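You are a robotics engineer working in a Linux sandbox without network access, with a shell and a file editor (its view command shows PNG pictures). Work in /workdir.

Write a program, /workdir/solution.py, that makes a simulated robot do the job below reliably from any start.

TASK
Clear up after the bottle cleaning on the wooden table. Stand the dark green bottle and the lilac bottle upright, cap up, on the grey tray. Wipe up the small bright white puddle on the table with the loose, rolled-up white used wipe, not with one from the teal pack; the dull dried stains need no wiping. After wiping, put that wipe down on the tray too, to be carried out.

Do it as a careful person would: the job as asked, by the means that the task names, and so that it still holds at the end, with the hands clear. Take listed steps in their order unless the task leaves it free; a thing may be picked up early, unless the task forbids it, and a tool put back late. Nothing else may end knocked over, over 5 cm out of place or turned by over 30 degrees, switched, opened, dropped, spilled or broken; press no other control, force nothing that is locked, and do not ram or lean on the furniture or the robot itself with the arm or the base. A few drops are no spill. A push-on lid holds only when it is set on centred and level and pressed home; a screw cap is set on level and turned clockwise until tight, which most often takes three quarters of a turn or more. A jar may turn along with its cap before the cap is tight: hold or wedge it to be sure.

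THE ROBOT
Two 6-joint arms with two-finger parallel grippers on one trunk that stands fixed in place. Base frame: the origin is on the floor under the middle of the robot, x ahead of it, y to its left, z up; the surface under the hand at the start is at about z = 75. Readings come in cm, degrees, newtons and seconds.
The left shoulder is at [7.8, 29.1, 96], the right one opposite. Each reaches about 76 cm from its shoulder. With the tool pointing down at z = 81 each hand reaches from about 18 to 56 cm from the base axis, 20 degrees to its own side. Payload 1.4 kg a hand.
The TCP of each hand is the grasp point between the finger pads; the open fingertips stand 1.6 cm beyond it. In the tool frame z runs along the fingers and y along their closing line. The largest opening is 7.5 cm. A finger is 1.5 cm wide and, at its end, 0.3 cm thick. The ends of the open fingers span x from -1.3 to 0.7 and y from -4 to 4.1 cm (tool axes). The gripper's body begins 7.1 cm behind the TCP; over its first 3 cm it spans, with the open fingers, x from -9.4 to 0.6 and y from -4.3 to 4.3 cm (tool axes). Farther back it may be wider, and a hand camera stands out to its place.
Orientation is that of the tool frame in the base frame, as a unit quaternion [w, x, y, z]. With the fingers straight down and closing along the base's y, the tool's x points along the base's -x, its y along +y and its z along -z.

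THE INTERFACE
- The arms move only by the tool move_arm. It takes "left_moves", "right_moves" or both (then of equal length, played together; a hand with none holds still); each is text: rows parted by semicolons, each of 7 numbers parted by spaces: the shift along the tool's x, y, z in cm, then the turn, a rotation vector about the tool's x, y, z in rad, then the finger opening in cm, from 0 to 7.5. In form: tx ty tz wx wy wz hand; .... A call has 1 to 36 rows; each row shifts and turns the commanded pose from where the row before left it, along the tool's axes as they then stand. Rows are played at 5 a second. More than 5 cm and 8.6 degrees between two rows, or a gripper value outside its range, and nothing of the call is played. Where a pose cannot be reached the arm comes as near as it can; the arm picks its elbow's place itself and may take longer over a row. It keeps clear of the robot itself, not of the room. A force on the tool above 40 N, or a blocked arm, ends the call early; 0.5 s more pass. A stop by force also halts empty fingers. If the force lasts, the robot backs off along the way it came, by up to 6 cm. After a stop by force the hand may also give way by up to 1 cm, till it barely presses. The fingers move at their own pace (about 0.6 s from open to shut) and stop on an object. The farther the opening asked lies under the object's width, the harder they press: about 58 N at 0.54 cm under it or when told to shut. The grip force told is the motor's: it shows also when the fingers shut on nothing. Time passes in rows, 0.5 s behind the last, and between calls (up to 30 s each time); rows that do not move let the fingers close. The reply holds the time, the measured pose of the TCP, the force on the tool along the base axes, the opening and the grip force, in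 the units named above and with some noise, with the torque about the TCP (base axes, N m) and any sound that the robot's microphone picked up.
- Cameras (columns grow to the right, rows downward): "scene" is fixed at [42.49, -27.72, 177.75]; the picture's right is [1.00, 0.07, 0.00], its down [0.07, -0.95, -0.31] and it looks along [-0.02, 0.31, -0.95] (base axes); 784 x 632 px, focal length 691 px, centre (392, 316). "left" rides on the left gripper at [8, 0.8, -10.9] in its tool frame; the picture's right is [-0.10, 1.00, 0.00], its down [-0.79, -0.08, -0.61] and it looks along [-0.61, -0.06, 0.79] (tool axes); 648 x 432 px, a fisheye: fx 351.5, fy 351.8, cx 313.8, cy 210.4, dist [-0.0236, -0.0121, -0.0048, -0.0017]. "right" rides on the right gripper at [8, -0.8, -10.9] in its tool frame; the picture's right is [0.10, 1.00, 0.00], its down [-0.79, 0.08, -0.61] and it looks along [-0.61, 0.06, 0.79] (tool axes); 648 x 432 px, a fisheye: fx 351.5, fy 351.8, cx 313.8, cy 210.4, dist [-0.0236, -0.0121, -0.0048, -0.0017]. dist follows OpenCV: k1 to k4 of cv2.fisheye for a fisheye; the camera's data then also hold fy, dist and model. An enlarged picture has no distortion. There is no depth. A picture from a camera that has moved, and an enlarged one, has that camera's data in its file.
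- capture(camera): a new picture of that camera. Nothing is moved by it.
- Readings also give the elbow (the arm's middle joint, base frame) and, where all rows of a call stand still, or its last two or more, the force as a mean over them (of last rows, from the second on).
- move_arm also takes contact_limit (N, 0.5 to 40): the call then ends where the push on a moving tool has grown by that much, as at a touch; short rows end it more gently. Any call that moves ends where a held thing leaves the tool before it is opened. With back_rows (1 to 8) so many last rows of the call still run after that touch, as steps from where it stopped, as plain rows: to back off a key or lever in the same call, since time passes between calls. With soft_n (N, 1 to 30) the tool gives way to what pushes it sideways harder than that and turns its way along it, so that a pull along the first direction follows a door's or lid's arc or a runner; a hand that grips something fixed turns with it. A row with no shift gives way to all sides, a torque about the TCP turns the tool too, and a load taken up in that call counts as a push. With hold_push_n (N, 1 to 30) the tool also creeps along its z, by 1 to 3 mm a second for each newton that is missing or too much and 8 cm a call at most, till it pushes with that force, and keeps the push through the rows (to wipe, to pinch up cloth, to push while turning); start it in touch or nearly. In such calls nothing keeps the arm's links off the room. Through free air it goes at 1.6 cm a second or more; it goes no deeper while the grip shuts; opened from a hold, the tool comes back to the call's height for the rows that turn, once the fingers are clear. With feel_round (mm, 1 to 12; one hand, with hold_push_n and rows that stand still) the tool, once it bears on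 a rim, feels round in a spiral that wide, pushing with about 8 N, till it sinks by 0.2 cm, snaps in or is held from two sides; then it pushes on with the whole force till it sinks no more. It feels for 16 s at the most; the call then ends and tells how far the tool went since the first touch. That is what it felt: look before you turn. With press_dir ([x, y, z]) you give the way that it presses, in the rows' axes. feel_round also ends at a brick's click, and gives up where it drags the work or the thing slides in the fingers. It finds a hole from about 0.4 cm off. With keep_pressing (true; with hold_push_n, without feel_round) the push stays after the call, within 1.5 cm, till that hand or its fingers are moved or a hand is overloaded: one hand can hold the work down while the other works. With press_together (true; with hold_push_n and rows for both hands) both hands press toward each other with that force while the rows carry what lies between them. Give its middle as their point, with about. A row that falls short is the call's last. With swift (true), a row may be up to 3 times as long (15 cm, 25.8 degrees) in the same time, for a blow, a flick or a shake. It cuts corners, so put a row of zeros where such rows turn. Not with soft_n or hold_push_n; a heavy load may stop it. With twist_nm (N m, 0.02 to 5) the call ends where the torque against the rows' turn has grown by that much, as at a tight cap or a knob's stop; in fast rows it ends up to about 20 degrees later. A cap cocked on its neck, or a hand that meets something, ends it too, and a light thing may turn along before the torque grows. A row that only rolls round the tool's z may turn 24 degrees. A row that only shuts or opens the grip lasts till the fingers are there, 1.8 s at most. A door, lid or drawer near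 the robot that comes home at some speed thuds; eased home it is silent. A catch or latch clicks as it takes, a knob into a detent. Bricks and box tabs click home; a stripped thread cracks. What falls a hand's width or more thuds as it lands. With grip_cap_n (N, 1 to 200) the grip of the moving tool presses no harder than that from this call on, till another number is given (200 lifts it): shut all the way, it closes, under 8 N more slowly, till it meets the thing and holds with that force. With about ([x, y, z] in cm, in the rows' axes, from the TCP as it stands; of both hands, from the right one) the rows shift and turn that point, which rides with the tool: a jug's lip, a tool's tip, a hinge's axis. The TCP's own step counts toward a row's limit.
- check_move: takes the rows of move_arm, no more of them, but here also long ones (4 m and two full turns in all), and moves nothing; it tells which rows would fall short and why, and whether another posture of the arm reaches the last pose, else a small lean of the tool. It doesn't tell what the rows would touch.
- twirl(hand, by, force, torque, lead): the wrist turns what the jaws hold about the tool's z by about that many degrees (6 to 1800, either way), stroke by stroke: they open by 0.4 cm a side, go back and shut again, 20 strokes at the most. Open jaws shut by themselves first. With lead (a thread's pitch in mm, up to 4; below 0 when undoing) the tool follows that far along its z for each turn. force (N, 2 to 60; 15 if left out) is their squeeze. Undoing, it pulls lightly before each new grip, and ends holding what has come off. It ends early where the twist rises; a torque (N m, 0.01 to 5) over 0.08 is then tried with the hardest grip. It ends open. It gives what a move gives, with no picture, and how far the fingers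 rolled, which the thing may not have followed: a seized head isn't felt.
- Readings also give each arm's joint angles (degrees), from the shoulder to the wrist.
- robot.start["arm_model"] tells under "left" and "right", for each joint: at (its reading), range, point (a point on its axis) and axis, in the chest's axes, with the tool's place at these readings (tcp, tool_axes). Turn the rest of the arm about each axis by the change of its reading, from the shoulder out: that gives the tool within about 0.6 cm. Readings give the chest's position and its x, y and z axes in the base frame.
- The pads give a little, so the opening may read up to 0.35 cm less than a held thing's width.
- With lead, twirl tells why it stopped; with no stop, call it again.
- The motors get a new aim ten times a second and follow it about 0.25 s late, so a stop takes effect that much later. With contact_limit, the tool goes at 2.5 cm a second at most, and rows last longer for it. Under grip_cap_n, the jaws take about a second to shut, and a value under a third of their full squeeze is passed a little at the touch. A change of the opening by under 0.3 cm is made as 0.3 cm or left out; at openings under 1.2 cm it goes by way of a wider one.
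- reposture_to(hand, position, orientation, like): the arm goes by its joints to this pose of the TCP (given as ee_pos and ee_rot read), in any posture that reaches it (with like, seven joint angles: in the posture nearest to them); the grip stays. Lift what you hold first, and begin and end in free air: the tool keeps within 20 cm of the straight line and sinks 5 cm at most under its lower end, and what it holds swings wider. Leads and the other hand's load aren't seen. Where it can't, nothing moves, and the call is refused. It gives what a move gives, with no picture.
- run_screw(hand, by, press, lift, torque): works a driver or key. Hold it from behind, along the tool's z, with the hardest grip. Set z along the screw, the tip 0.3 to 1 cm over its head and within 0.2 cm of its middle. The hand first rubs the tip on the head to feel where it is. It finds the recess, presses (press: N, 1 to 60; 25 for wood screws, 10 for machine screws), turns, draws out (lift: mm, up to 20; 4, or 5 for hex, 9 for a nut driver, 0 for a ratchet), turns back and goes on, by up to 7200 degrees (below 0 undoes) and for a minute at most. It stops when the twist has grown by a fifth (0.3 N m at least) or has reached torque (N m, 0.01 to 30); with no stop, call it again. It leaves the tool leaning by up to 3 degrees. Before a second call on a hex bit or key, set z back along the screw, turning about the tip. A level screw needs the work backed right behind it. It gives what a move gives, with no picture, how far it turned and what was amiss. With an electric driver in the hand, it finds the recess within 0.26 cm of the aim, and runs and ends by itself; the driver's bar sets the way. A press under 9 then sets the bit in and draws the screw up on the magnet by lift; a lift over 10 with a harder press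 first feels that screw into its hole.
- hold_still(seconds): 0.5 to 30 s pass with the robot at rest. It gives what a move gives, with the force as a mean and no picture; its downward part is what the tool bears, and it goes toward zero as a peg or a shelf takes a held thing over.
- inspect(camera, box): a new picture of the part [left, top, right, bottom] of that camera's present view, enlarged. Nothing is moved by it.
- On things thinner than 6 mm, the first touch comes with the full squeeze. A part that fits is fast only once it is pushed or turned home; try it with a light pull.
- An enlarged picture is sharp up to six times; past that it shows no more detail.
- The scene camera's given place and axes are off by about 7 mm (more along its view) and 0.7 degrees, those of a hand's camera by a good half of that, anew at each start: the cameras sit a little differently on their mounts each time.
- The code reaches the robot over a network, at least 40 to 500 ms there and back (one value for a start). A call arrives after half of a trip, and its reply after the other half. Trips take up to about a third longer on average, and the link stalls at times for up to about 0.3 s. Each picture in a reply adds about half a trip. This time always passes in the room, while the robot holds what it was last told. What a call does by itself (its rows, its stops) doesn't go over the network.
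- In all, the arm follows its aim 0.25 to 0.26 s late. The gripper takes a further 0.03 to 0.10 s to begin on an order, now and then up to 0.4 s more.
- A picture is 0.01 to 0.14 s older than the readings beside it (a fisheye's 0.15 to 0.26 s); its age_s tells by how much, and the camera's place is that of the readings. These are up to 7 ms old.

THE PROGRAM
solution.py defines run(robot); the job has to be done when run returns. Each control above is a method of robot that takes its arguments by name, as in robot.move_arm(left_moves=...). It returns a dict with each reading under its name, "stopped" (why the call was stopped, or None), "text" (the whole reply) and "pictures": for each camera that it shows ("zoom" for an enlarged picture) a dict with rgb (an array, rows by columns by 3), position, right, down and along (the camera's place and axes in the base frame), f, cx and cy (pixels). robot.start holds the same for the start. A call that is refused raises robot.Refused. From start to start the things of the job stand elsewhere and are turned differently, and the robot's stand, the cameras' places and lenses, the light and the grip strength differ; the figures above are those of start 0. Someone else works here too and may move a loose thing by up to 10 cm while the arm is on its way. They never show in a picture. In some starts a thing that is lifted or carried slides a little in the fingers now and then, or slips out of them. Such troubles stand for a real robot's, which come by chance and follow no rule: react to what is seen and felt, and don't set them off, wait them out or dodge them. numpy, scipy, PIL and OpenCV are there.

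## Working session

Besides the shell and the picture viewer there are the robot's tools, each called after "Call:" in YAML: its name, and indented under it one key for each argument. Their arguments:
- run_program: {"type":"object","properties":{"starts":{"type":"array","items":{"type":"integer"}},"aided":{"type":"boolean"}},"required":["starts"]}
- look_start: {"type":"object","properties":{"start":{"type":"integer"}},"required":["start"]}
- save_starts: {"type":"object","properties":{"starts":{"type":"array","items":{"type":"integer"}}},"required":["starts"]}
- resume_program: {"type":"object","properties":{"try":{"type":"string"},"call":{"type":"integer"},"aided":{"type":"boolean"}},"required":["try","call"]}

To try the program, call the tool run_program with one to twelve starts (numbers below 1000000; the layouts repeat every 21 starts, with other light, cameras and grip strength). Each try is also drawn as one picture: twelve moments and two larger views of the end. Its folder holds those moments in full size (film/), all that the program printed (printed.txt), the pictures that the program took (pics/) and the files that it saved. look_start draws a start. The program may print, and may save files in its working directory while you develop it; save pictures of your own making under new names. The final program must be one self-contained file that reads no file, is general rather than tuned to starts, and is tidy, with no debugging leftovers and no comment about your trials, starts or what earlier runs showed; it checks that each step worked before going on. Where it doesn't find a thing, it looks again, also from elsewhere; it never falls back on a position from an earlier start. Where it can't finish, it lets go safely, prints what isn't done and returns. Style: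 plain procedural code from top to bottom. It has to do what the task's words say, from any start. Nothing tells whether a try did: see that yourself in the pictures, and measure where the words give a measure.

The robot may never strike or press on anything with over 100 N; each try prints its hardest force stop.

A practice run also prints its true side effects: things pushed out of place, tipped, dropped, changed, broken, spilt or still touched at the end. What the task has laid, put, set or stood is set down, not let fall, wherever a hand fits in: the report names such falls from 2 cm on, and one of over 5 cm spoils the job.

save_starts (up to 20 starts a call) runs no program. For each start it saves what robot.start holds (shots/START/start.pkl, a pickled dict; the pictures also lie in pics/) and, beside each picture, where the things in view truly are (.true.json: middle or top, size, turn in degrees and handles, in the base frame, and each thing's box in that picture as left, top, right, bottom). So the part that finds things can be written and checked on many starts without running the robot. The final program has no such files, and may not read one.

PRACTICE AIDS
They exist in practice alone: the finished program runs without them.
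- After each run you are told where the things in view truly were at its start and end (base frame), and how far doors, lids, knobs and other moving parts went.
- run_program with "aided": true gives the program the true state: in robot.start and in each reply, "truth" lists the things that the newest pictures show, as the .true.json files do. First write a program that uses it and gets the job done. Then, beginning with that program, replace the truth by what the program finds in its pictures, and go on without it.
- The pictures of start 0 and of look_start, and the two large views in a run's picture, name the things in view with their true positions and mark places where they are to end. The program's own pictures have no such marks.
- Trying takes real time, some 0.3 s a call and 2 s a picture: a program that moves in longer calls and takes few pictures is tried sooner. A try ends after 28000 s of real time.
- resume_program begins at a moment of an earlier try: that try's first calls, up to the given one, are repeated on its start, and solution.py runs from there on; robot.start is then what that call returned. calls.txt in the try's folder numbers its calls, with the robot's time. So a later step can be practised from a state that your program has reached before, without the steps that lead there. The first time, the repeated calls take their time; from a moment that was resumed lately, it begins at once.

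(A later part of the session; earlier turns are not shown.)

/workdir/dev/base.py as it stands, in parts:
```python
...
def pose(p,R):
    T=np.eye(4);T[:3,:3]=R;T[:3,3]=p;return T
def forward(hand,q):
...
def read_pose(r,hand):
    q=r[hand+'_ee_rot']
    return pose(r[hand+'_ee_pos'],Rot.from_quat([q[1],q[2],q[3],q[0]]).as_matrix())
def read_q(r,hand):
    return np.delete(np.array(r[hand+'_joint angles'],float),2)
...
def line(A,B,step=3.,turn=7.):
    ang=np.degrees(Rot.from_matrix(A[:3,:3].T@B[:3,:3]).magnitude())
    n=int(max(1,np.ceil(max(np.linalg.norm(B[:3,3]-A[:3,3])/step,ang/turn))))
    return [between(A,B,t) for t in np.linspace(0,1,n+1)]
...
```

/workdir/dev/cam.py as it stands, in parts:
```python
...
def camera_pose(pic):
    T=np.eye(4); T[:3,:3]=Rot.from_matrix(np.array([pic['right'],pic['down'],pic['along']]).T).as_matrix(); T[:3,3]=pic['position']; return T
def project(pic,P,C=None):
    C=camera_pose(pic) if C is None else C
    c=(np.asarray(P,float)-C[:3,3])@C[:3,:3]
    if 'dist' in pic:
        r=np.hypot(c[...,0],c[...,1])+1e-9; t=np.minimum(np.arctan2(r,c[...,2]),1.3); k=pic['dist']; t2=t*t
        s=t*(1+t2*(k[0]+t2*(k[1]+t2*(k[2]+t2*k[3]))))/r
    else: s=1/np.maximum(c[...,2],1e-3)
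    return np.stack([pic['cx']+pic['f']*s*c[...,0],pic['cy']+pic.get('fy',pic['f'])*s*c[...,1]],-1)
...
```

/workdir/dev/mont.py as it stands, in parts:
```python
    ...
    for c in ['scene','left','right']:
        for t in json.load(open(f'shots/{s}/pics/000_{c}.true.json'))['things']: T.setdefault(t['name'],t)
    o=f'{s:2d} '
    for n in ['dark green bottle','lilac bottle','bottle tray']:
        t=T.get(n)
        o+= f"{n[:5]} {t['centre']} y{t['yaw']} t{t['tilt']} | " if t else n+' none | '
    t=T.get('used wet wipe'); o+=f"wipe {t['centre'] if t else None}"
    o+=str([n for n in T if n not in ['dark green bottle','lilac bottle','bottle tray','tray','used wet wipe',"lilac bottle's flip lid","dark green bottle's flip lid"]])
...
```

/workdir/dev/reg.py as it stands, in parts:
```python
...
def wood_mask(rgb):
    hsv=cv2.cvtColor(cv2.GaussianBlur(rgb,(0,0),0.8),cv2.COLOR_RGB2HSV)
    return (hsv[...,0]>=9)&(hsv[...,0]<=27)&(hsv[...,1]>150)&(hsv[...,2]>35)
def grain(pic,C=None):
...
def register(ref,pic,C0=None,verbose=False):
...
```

```bash
cd /workdir; cat > dev/t4.py <<'E'
import sys,time; sys.path.insert(0,'dev')
from base import *; from reg import *
np.set_printoptions(suppress=True,precision=2,linewidth=200)
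data={}
for s in [1,13,7,12]:
    d=f'runs/005_start{s}'; ref=grain(pickle.load(open(d+'/scene.pkl','rb'))['pictures']['scene']); data[s]=[]
    for i in range(13):
        r=pickle.load(open(d+f'/h{i}.pkl','rb')); pic=r['pictures']['left']; o=register(ref,pic)
        if o is None: print(s,i,'fail'); continue
        T=read_pose(r,'left'); E=o[0]@np.linalg.inv(camera_pose(pic)); Tt=E@T
        rv=np.degrees(Rot.from_matrix(E[:3,:3]).as_rotvec())
        if s in (1,13): print(s,i,read_q(r,'left').round(),'dtcp',Tt[:3,3]-T[:3,3],'tool',rv@T[:3,:3],'n %.0f/%d'%o[1:3])
        if o[1]>40: data[s].append((read_q(r,'left'),T,Tt))
pickle.dump(data,open('dev/cal.pkl','wb'))
def xf(x): return pose(x[:3],Rot.from_rotvec(np.radians(x[3:])).as_matrix())
for name,use in [('world+tool',(1,1,0)),('world+joints',(1,0,1)),('all',(1,1,1))]:
  for s in data:
    def res(x,pr=True):
        o=[]
        for q,T,Tt in data[s]:
            Tm=T@np.linalg.inv(forward('left',q)[0])@forward('left',q+x[12:]*use[2])[0]
            Tm=pose([45,0,75],np.eye(3))@xf(x[:6])@pose([-45,0,-75],np.eye(3))@Tm@xf(x[6:12]*use[1])
            o+= [*(Tm[:3,3]-Tt[:3,3])/0.2,*np.degrees(Rot.from_matrix(Tm[:3,:3].T@Tt[:3,:3]).as_rotvec())/0.3]
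        return np.concatenate([o,x/np.array([1.5,1.5,.7,.5,.5,.7,1,1,1,4,4,4,2,2,2,3,3,3])]) if pr else np.array(o).reshape(-1,6)*[.2,.2,.2,.3,.3,.3]
    x=least_squares(res,np.zeros(18)).x
    print(name,s,x,'rms',res(x,False).std(0))
E
python3 dev/t4.py
```

```text
1 0 [-0.  9. 86. 84. 90.  0.] dtcp [-0.44 -0.06  0.11] tool [ 2.    3.36 -6.39] n 274/301
1 1 [20. 20. 75. 85. 90. 79.] dtcp [-0.12  1.02 -0.11] tool [-3.69  2.28 -6.42] n 343/385
1 2 [ 20.  20.  74.  85.  90. -79.] dtcp [-1.77  0.97 -0.35] tool [ 4.09 -1.48 -6.4 ] n 187/219
1 3 [25. 35. 60. 55. 90. -1.] dtcp [ 4.11  0.9  -1.03] tool [ 2.21  2.81 -3.49] n 17/32
1 4 [35. 40. 50. 69. 60.  0.] dtcp [-2.1   1.53  0.83] tool [-1.2  -0.85 -3.42] n 8/14
1 5 [ 35.  45.  51.  70. 119.   0.] dtcp [-0.78  0.75 -1.33] tool [ 1.93  3.38 -4.16] n 181/197
1 6 fail
1 7 [ 45.  51.  55.  49. 114.  89.] dtcp [ 0.12  1.46 -1.43] tool [-4.41  1.73 -4.31] n 132/146
1 8 fail
1 9 [46. 60. 46. 70. 90. -0.] dtcp [-3.17  1.21  0.03] tool [ 0.05 -0.97 -4.59] n 13/20
1 10 [ 40.  36. 100.  45.  90.   0.] dtcp [-1.33  0.97 -0.37] tool [ 1.68  3.82 -6.08] n 55/63
1 11 [30. 20. 76. 85. 90. -0.] dtcp [-1.17  0.43 -0.08] tool [ 1.72  3.79 -6.05] n 242/283
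1 12 [-0. 11. 84. 85. 90. -0.] dtcp [-0.4  -0.2   0.03] tool [ 1.93  3.44 -6.16] n 278/305
13 0 [-0.  9. 86. 85. 90. -0.] dtcp [-0.8  3.1  1.1] tool [-0.9   1.04  4.43] n 272/323
13 1 [20. 20. 75. 85. 90. 80.] dtcp [-1.08  2.49  0.72] tool [-2.01 -1.45  4.43] n 265/305
13 2 [ 20.  20.  74.  85.  90. -79.] dtcp [0.2  2.68 0.83] tool [1.78 0.99 4.65] n 171/226
13 3 [25. 35. 60. 56. 90. -1.] dtcp [-0.57  2.7   0.14] tool [-0.6   2.08  4.34] n 114/127
13 4 [35. 40. 51. 68. 60.  1.] dtcp [-0.77  4.46  1.56] tool [1.74 1.77 2.87] n 20/27
13 5 [ 35.  45.  50.  70. 119.   0.] dtcp [-0.69  2.63  0.64] tool [-0.63  0.85  5.49] n 118/138
13 6 fail
13 7 [ 45.  51.  55.  50. 114.  89.] dtcp [-1.23  2.55 -0.49] tool [-1.66 -0.98  5.45] n 119/138
13 8 fail
13 9 [45. 60. 45. 69. 90. -1.] dtcp [0.08 2.18 0.84] tool [-0.45  3.11  3.39] n 27/49
13 10 [ 40.  36. 100.  46.  90.  -0.] dtcp [-0.23  3.21  0.37] tool [-1.07  1.4   4.67] n 102/147
13 11 [30. 20. 76. 84. 90.  0.] dtcp [-0.42  3.02  0.66] tool [-1.14  1.39  4.62] n 229/297
13 12 [-0. 10. 84. 85. 89. -0.] dtcp [-0.8   2.97  1.05] tool [-0.91  1.13  4.66] n 270/326
world+tool 1 [-1.7   1.33 -0.82  0.03  3.7   1.97 -0.23 -0.62  0.02  0.42  0.   -3.98  0.    0.    0.    0.    0.    0.  ] rms [0.34 0.35 0.29 1.11 0.57 0.53]
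world+tool 13 [-0.91  2.92 -0.09  1.47  0.98 -0.08  0.25  0.59 -0.23 -0.   -0.24  4.42  0.    0.    0.    0.    0.    0.  ] rms [0.15 0.22 0.1  0.43 0.39 0.23]
world+tool 7 [-0.15  0.27 -0.19  1.74 -0.63  0.4  -0.05  0.46 -0.74 -0.73 -0.11  4.38  0.    0.    0.    0.    0.    0.  ] rms [0.12 0.3  0.13 0.29 0.52 0.4 ]
world+tool 12 [-0.12 -0.07  0.08 -1.74  0.25 -0.01  0.56  0.24 -0.9   1.15 -0.2  -0.6   0.    0.    0.    0.    0.    0.  ] rms [0.14 0.29 0.51 0.71 1.01 0.41]
world+joints 1 [ 0.26  0.9   0.05  0.44 -0.17 -0.07 -0.   -0.    0.   -0.   -0.   -0.   -0.8   1.28 -0.33  2.74 -2.5   5.44] rms [0.29 0.21 0.08 0.25 0.12 0.13]
world+joints 13 [-0.67  2.74  0.61  0.49 -0.23 -0.35 -0.   -0.   -0.    0.   -0.    0.    0.27  1.65 -2.01  1.94  0.6  -3.94] rms [0.23 0.19 0.13 0.24 0.28 0.17]
world+joints 7 [-1.02 -0.48  0.88  0.44 -0.19  0.2   0.   -0.    0.   -0.    0.    0.   -0.03  1.35 -1.59  0.47  2.11 -4.43] rms [0.17 0.22 0.1  0.23 0.18 0.22]
world+joints 12 [-0.92  1.79  0.57  0.64 -0.25 -0.02 -0.    0.   -0.   -0.   -0.   -0.   -1.    0.84 -0.86 -1.04 -3.76 -0.01] rms [0.32 0.32 0.19 0.16 0.22 0.14]
all 1 [ 0.21  1.31  0.21  0.41 -0.18 -0.15 -0.26 -0.61  0.29 -0.22 -0.36 -3.41 -0.55  1.44 -0.81  3.3  -2.66  2.34] rms [0.07 0.08 0.09 0.15 0.08 0.13]
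all 13 [-0.37  2.46  0.43  0.41 -0.06 -0.37  0.3   0.39 -0.09  0.08 -0.5   2.25  0.38  1.39 -1.9   2.32  0.76 -1.54] rms [0.08 0.13 0.11 0.11 0.26 0.14]
all 7 [-0.72 -0.69  0.41  0.27 -0.28  0.18  0.03  0.29 -0.8  -0.27 -0.3   2.7  -0.02  1.23 -0.88  0.23  2.05 -1.72] rms [0.07 0.08 0.07 0.17 0.18 0.18]
all 12 [-0.58  1.27  0.17  0.52 -0.28  0.01  0.47  0.28 -0.79  0.2   0.17 -0.08 -1.04  0.69 -0.13 -1.69 -3.53 -0.15] rms [0.07 0.06 0.06 0.15 0.2  0.14]
```

```bash
cd /workdir
cat > dev/t5.py <<'E'
import sys,time; sys.path.insert(0,'dev')
from base import *; from reg import *
np.set_printoptions(suppress=True,precision=2,linewidth=200)
crops=[]
for s in range(0,40):
    st=pickle.load(open(f'shots/{s}/start.pkl','rb'))
    for h in ['left']:
        pic=st['pictures'][h]; T=read_pose(st,h); M=np.linalg.inv(T)@camera_pose(pic)
        if s<8: print(s,h,M[:3,3],M[:3,2],pic['f'],pic['cx'],pic['cy'],pic['dist'],st[h+'_gripper_width'],st['pictures']['scene']['f'])
        uv=project(pic,np.array([[0.6,-3.9,1.6],[0.6,3.9,1.6]])@T[:3,:3].T+T[:3,3])
        for u,v in uv:
            c=cv2.resize(cv2.getRectSubPix(pic['rgb'],(40,50),(u,v+5)),None,fx=3,fy=3,interpolation=cv2.INTER_CUBIC); cv2.circle(c,(60,60),2,(0,255,255),-1)
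            crops.append(c[...,::-1])
crops=crops[:60]
cv2.imwrite('dev/t.png',np.vstack([np.hstack(crops[i:i+12]) for i in range(0,60,12)]))
E
python3 dev/t5.py
```

```text
0 left [  8.02   0.75 -10.89] [-0.61 -0.06  0.79] 351.5 313.8 210.4 [-0.02 -0.01 -0.   -0.  ] 7.5 691.3
1 left [  7.94   0.84 -10.9 ] [-0.61 -0.06  0.79] 351.5 313.8 210.4 [-0.02 -0.01 -0.   -0.  ] 7.49 806.2
2 left [  8.11   0.76 -10.9 ] [-0.61 -0.06  0.79] 351.5 313.8 210.4 [-0.02 -0.01 -0.   -0.  ] 7.49 673.4
3 left [  7.96   0.81 -10.9 ] [-0.61 -0.06  0.79] 351.5 313.8 210.4 [-0.02 -0.01 -0.   -0.  ] 7.51 716.1
4 left [  7.97   0.78 -10.91] [-0.61 -0.06  0.79] 351.5 313.8 210.4 [-0.02 -0.01 -0.   -0.  ] 7.49 716.6
5 left [  8.01   0.73 -10.9 ] [-0.61 -0.06  0.79] 351.5 313.8 210.4 [-0.02 -0.01 -0.   -0.  ] 7.5 843.7
6 left [  8.06   0.83 -10.88] [-0.61 -0.06  0.79] 351.5 313.8 210.4 [-0.02 -0.01 -0.   -0.  ] 7.5 684.7
7 left [  7.93   0.73 -10.89] [-0.61 -0.06  0.79] 351.5 313.8 210.4 [-0.02 -0.01 -0.   -0.  ] 7.49 734.2
```

View /workdir/dev/t.png

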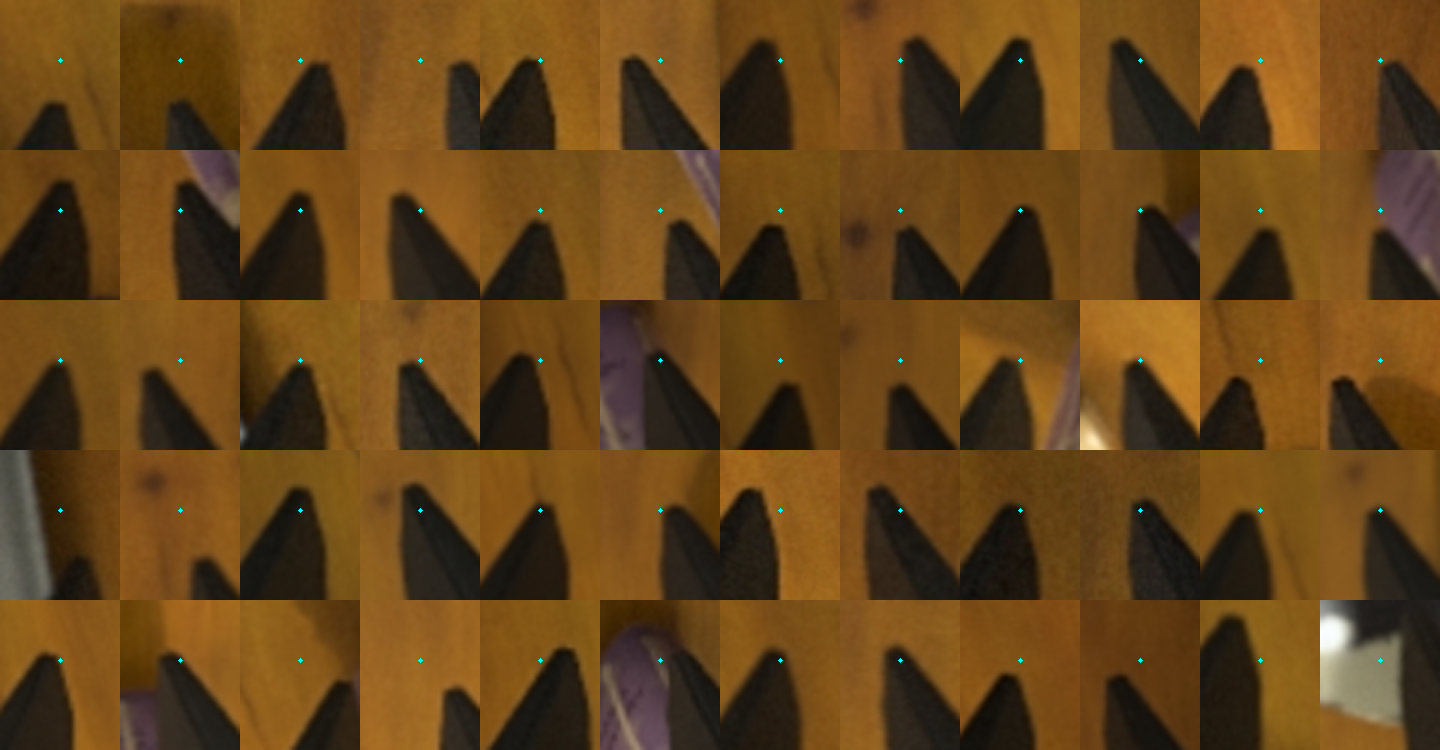

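```bash
cd /workdir; cat > dev/t6.py <<'E'
import sys,time,json; sys.path.insert(0,'dev')
from base import *; from reg import *
def load(p):
    d=json.load(open(p+'.json')); d['rgb']=cv2.imread(p+'.png')[...,::-1].copy(); return d
def rect(pic,o,a,b,C=None):
    u,v=np.meshgrid(np.arange(-4.5,4.5,.025),np.arange(18,-1.5,-.025))
    P=np.array(o)+u[...,None]*a+v[...,None]*b; uv=project(pic,P,C).astype(np.float32)
    im=cv2.remap(pic['rgb'][...,::-1].copy(),uv[...,0],uv[...,1],2)
    for k in range(-4,5): cv2.line(im,(int((k+4.5)*40),0),(int((k+4.5)*40),999),(255,255,0) if k else (0,0,255),1)
    for k in range(0,18,2): cv2.line(im,(0,int((18-k)*40)),(999,int((18-k)*40)),(255,255,0) if k else (0,0,255),1)
    return im
d=lambda a: np.array([np.cos(np.radians(a)),np.sin(np.radians(a)),0])
ims=[rect(load('runs/003_start0/pics/001_zoom'),np.array([57.3-.6,14.1-.4,77])-8*d(76),d(-14),d(76))]
ims.append(rect(load('runs/003_start0/pics/005_zoom'),[48.8+.5,26.8+.3,75],d(83),Z))
ims.append(rect(load('runs/004_start0/pics/011_left'),[48.8+.8,26.8,75],d(83),Z))
ims.append(rect(load('runs/004_start0/pics/026_left'),[48.8+.2,26.8+.6,75],d(-7),Z))
ims.append(rect(load('runs/003_start0/pics/005_zoom'),[68.6+.5,37.5+.5,75],d(-14),Z))
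cv2.imwrite('dev/t.png',np.hstack(ims))
E
python3 dev/t6.py
```

```text
(no output)
```

View /workdir/dev/t.png

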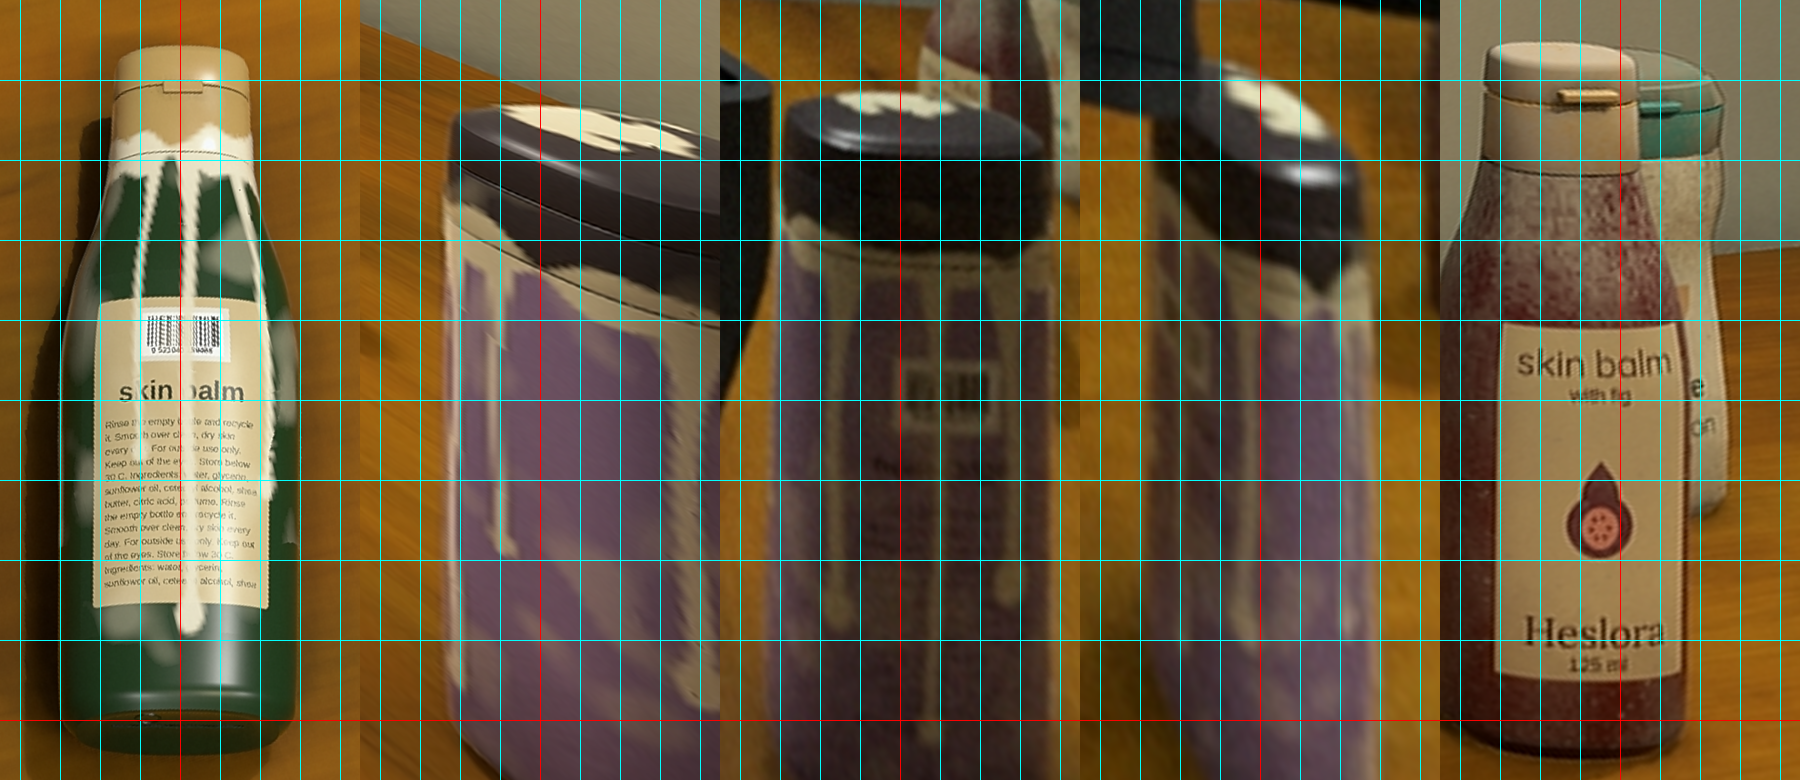

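```bash
cd /workdir
cat > dev/t7.py <<'E'
import sys,time,json; sys.path.insert(0,'dev')
from base import *; from reg import *
rows=[]
for s in range(0,40):
    st=pickle.load(open(f'shots/{s}/start.pkl','rb'))
    o=f'{s:2d} '
    for c in ['scene','left']:
        pic=st['pictures'][c]; rgb=cv2.GaussianBlur(pic['rgb'],(0,0),0.8); hsv=cv2.cvtColor(rgb,cv2.COLOR_RGB2HSV)
        T={t['name']:t for t in json.load(open(f'shots/{s}/pics/000_{c}.true.json'))['things']}
        w=wood_mask(pic['rgb']); o+=' wood %s S1 %d'%(np.median(hsv[w],0).astype(int),np.percentile(hsv[w][:,1],3))
        def box(n):
            if n not in T: return np.zeros((0,3))
            l,t,r,b=T[n]['box']; return hsv[max(t,0):b,max(l,0):r].reshape(-1,3)
        f=lambda a: str(np.median(a,0).astype(int)) if len(a)>20 else '-'
        a=box('bottle tray'); o+=' tray '+f(a[(a[:,1]<80)&(a[:,2]>70)])
        a=box('used wet wipe'); o+=' wipe '+f(a[(a[:,1]<80)&(a[:,2]>110)])
        a=box('dark green bottle'); o+=' gr '+f(a[(a[:,0]>33)&(a[:,0]<95)&(a[:,1]>70)])
        a=box('lilac bottle'); o+=' li '+f(a[((a[:,0]>115)|(a[:,0]<6))&(a[:,1]>40)&(a[:,2]>70)])+' |'
    if s%2==0: print(o.replace('  ',' '))
ims=[]
for s in [8,20,16,4]:
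    pic=pickle.load(open(f'shots/{s}/start.pkl','rb'))['pictures']['scene']; im=pic['rgb'][...,::-1].copy(); im=np.clip(im*1.6,0,255).astype(np.uint8)
    for z,c in [(86,(0,255,255)),(77,(0,0,255))]:
        uv=project(pic,[[-6,-42,z],[16,-42,z],[16,42,z],[-6,42,z]]).astype(np.int32); cv2.polylines(im,[uv],True,c,1)
    ims.append(im[:400])
cv2.imwrite('dev/t.png',np.vstack([np.hstack(ims[:2]),np.hstack(ims[2:])]))
E
python3 dev/t7.py
```

```text
 0 wood [ 18 223 131] S1 201 tray [39 18 95] wipe [ 28 25 157] gr [ 44 115 62] li [167 59 123] | wood [ 18 218 122] S1 188 tray [54 14 98] wipe [ 35 22 156] gr [ 46 112 50] li [167 55 100] |
 2 wood [ 17 220 148] S1 201 tray [30 25 97] wipe [ 23 42 140] gr [ 45 115 69] li [173 74 115] | wood [ 18 216 134] S1 176 tray [ 39 20 101] wipe [ 28 31 143] gr [ 47 113 62] li [166 71 96] |Traceback (most recent call last):
  File "/workdir/dev/t7.py", line 17, in <module>
    a=box('dark green bottle'); o+=' gr '+f(a[(a[:,0]>33)&(a[:,0]<95)&(a[:,1]>70)])
  File "/workdir/dev/t7.py", line 13, in box
    l,t,r,b=T[n]['box']; return hsv[max(t,0):b,max(l,0):r].reshape(-1,3)
            ~~~~^^^^^^^
KeyError: 'box'
```

View /workdir/dev/t.png

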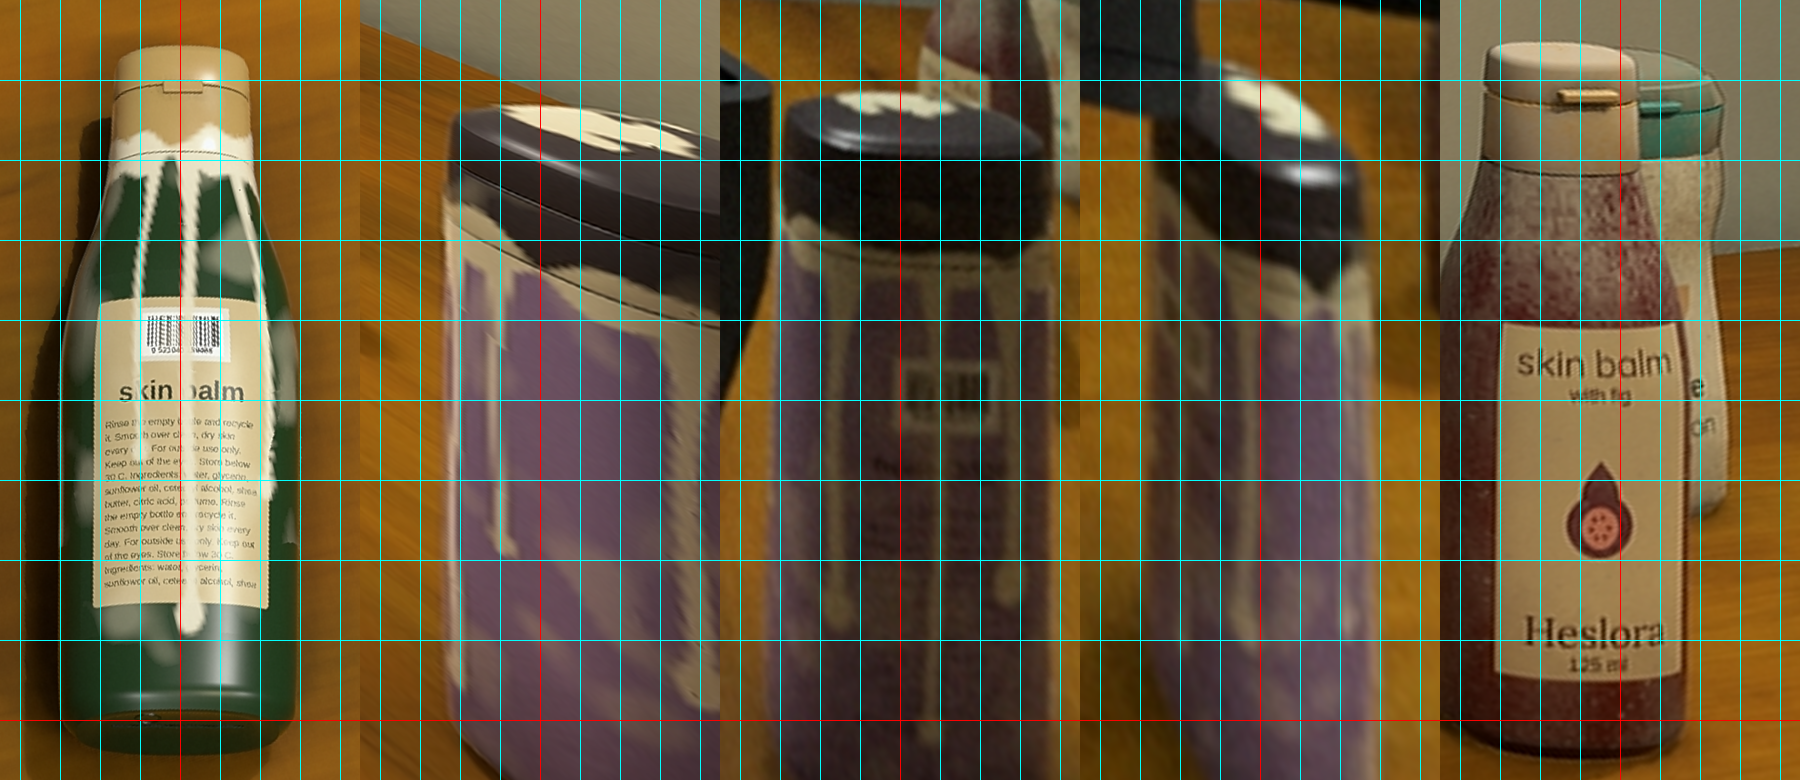

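```bash
cd /workdir; sed -i "s/if n not in T: return/if 'box' not in T.get(n,{}): return/" dev/t7.py; python3 dev/t7.py | sed 's/  */ /g'
```

```text
 0 wood [ 18 223 131] S1 201 tray [39 18 95] wipe [ 28 25 157] gr [ 44 115 62] li [167 59 123] | wood [ 18 218 122] S1 188 tray [54 14 98] wipe [ 35 22 156] gr [ 46 112 50] li [167 55 100] |
 2 wood [ 17 220 148] S1 201 tray [30 25 97] wipe [ 23 42 140] gr [ 45 115 69] li [173 74 115] | wood [ 18 216 134] S1 176 tray [ 39 20 101] wipe [ 28 31 143] gr [ 47 113 62] li [166 71 96] |
 4 wood [ 18 226 122] S1 200 tray [40 25 90] wipe [ 30 31 141] gr [ 48 115 62] li [169 63 116] | wood [ 18 209 121] S1 176 tray [45 22 98] wipe [ 33 29 156] gr - li [ 3 72 83] |
 6 wood [ 17 227 136] S1 207 tray [33 31 90] wipe [ 25 40 157] gr [ 45 124 63] li [166 63 128] | wood [ 17 222 105] S1 191 tray [30 21 79] wipe [ 23 32 131] gr [ 39 113 42] li [170 68 80] |
 8 wood [ 17 217 137] S1 200 tray [ 34 20 101] wipe [ 25 27 141] gr [ 46 113 68] li [ 4 71 153] | wood [ 18 216 120] S1 184 tray [45 14 93] wipe [ 30 23 142] gr [ 44 111 48] li [164 62 86] |
10 wood [ 19 214 128] S1 195 tray [69 20 93] wipe [ 48 20 151] gr [ 52 115 64] li [168 54 115] | wood [ 17 220 105] S1 194 tray [35 18 84] wipe [ 26 29 125] gr [ 43 116 42] li [ 3 67 72] |
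12 wood [ 17 223 127] S1 203 tray [35 21 85] wipe [ 25 30 143] gr [ 46 115 60] li [169 66 122] | wood [ 17 219 113] S1 187 tray [38 21 98] wipe [ 28 30 142] gr [ 39 103 50] li [172 67 84] |
14 wood [ 17 221 142] S1 204 tray [30 25 92] wipe [ 23 33 173] gr [ 45 117 66] li [166 65 136] | wood [ 17 224 114] S1 189 tray [26 24 88] wipe [ 22 34 145] gr [ 44 115 50] li [169 67 87] |
16 wood [ 17 214 141] S1 192 tray [ 30 20 108] wipe [ 23 43 121] gr [ 46 104 74] li [ 5 45 76] | wood [ 17 208 149] S1 179 tray [ 41 17 108] wipe [ 28 32 116] gr [46 91 70] li [ 5 71 96] |
18 wood [ 16 221 157] S1 196 tray [ 10 12 105] wipe [ 11 24 188] gr [ 47 104 71] li [166 69 156] | wood [ 17 223 120] S1 184 tray [27 28 94] wipe [ 23 40 150] gr [ 42 117 54] li [ 3 75 75] |
20 wood [ 17 218 131] S1 199 tray [30 19 99] wipe [ 23 31 159] gr [ 47 115 64] li [ 5 66 151] | wood [ 17 220 117] S1 188 tray [27 21 98] wipe [ 23 35 140] gr [ 44 113 53] li - |
22 wood [ 17 218 123] S1 202 tray [41 16 89] wipe [ 28 24 142] gr [ 48 116 58] li [ 5 70 115] | wood [ 18 223 96] S1 185 tray [45 12 86] wipe [ 30 20 122] gr [ 45 113 41] li [164 65 79] |
24 wood [ 18 219 144] S1 202 tray [45 24 96] wipe [ 34 27 170] gr [ 47 116 70] li [164 57 129] | wood [ 17 217 137] S1 186 tray [ 30 20 104] wipe [ 24 30 172] gr [ 44 110 60] li [171 68 96] |
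26 wood [ 17 224 131] S1 208 tray [34 22 83] wipe [ 24 31 149] gr [ 46 117 58] li [168 62 115] | wood [ 17 220 116] S1 189 tray [38 17 92] wipe [ 28 28 144] gr [ 44 112 48] li [168 63 101] |
28 wood [ 17 217 131] S1 201 tray [ 26 24 102] wipe [ 21 36 160] gr [ 45 111 68] li [ 4 76 142] | wood [ 16 215 111] S1 191 tray [22 30 90] wipe [ 19 39 143] gr - li - |
30 wood [ 17 213 125] S1 195 tray [ 38 19 101] wipe [ 28 27 157] gr [ 48 107 61] li - | wood [ 17 213 112] S1 186 tray [34 20 92] wipe [ 26 27 140] gr [39 92 41] li [173 70 88] |
32 wood [ 18 222 157] S1 193 tray [ 38 21 115] wipe [ 27 29 170] gr [ 48 114 78] li [164 63 144] | wood [ 17 211 135] S1 177 tray [120 4 112] wipe [ 15 16 159] gr [ 46 108 49] li [167 72 95] |
34 wood [ 17 225 131] S1 202 tray [24 31 96] wipe [ 20 40 156] gr [ 43 118 59] li [ 5 76 139] | wood [ 16 220 134] S1 175 tray [ 21 32 105] wipe [ 20 42 163] gr [ 41 125 48] li - |
36 wood [ 18 218 141] S1 199 tray [51 15 96] wipe [ 32 20 165] gr [ 49 107 70] li [169 57 145] | wood [ 18 216 113] S1 191 tray [60 11 87] wipe [ 33 17 142] gr [ 45 105 44] li - |
38 wood [ 18 216 140] S1 199 tray [54 13 98] wipe [ 33 18 161] gr [ 48 112 65] li [169 60 144] | wood [ 17 214 122] S1 188 tray [45 14 92] wipe [ 30 21 145] gr [43 99 52] li [167 62 96] |
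```

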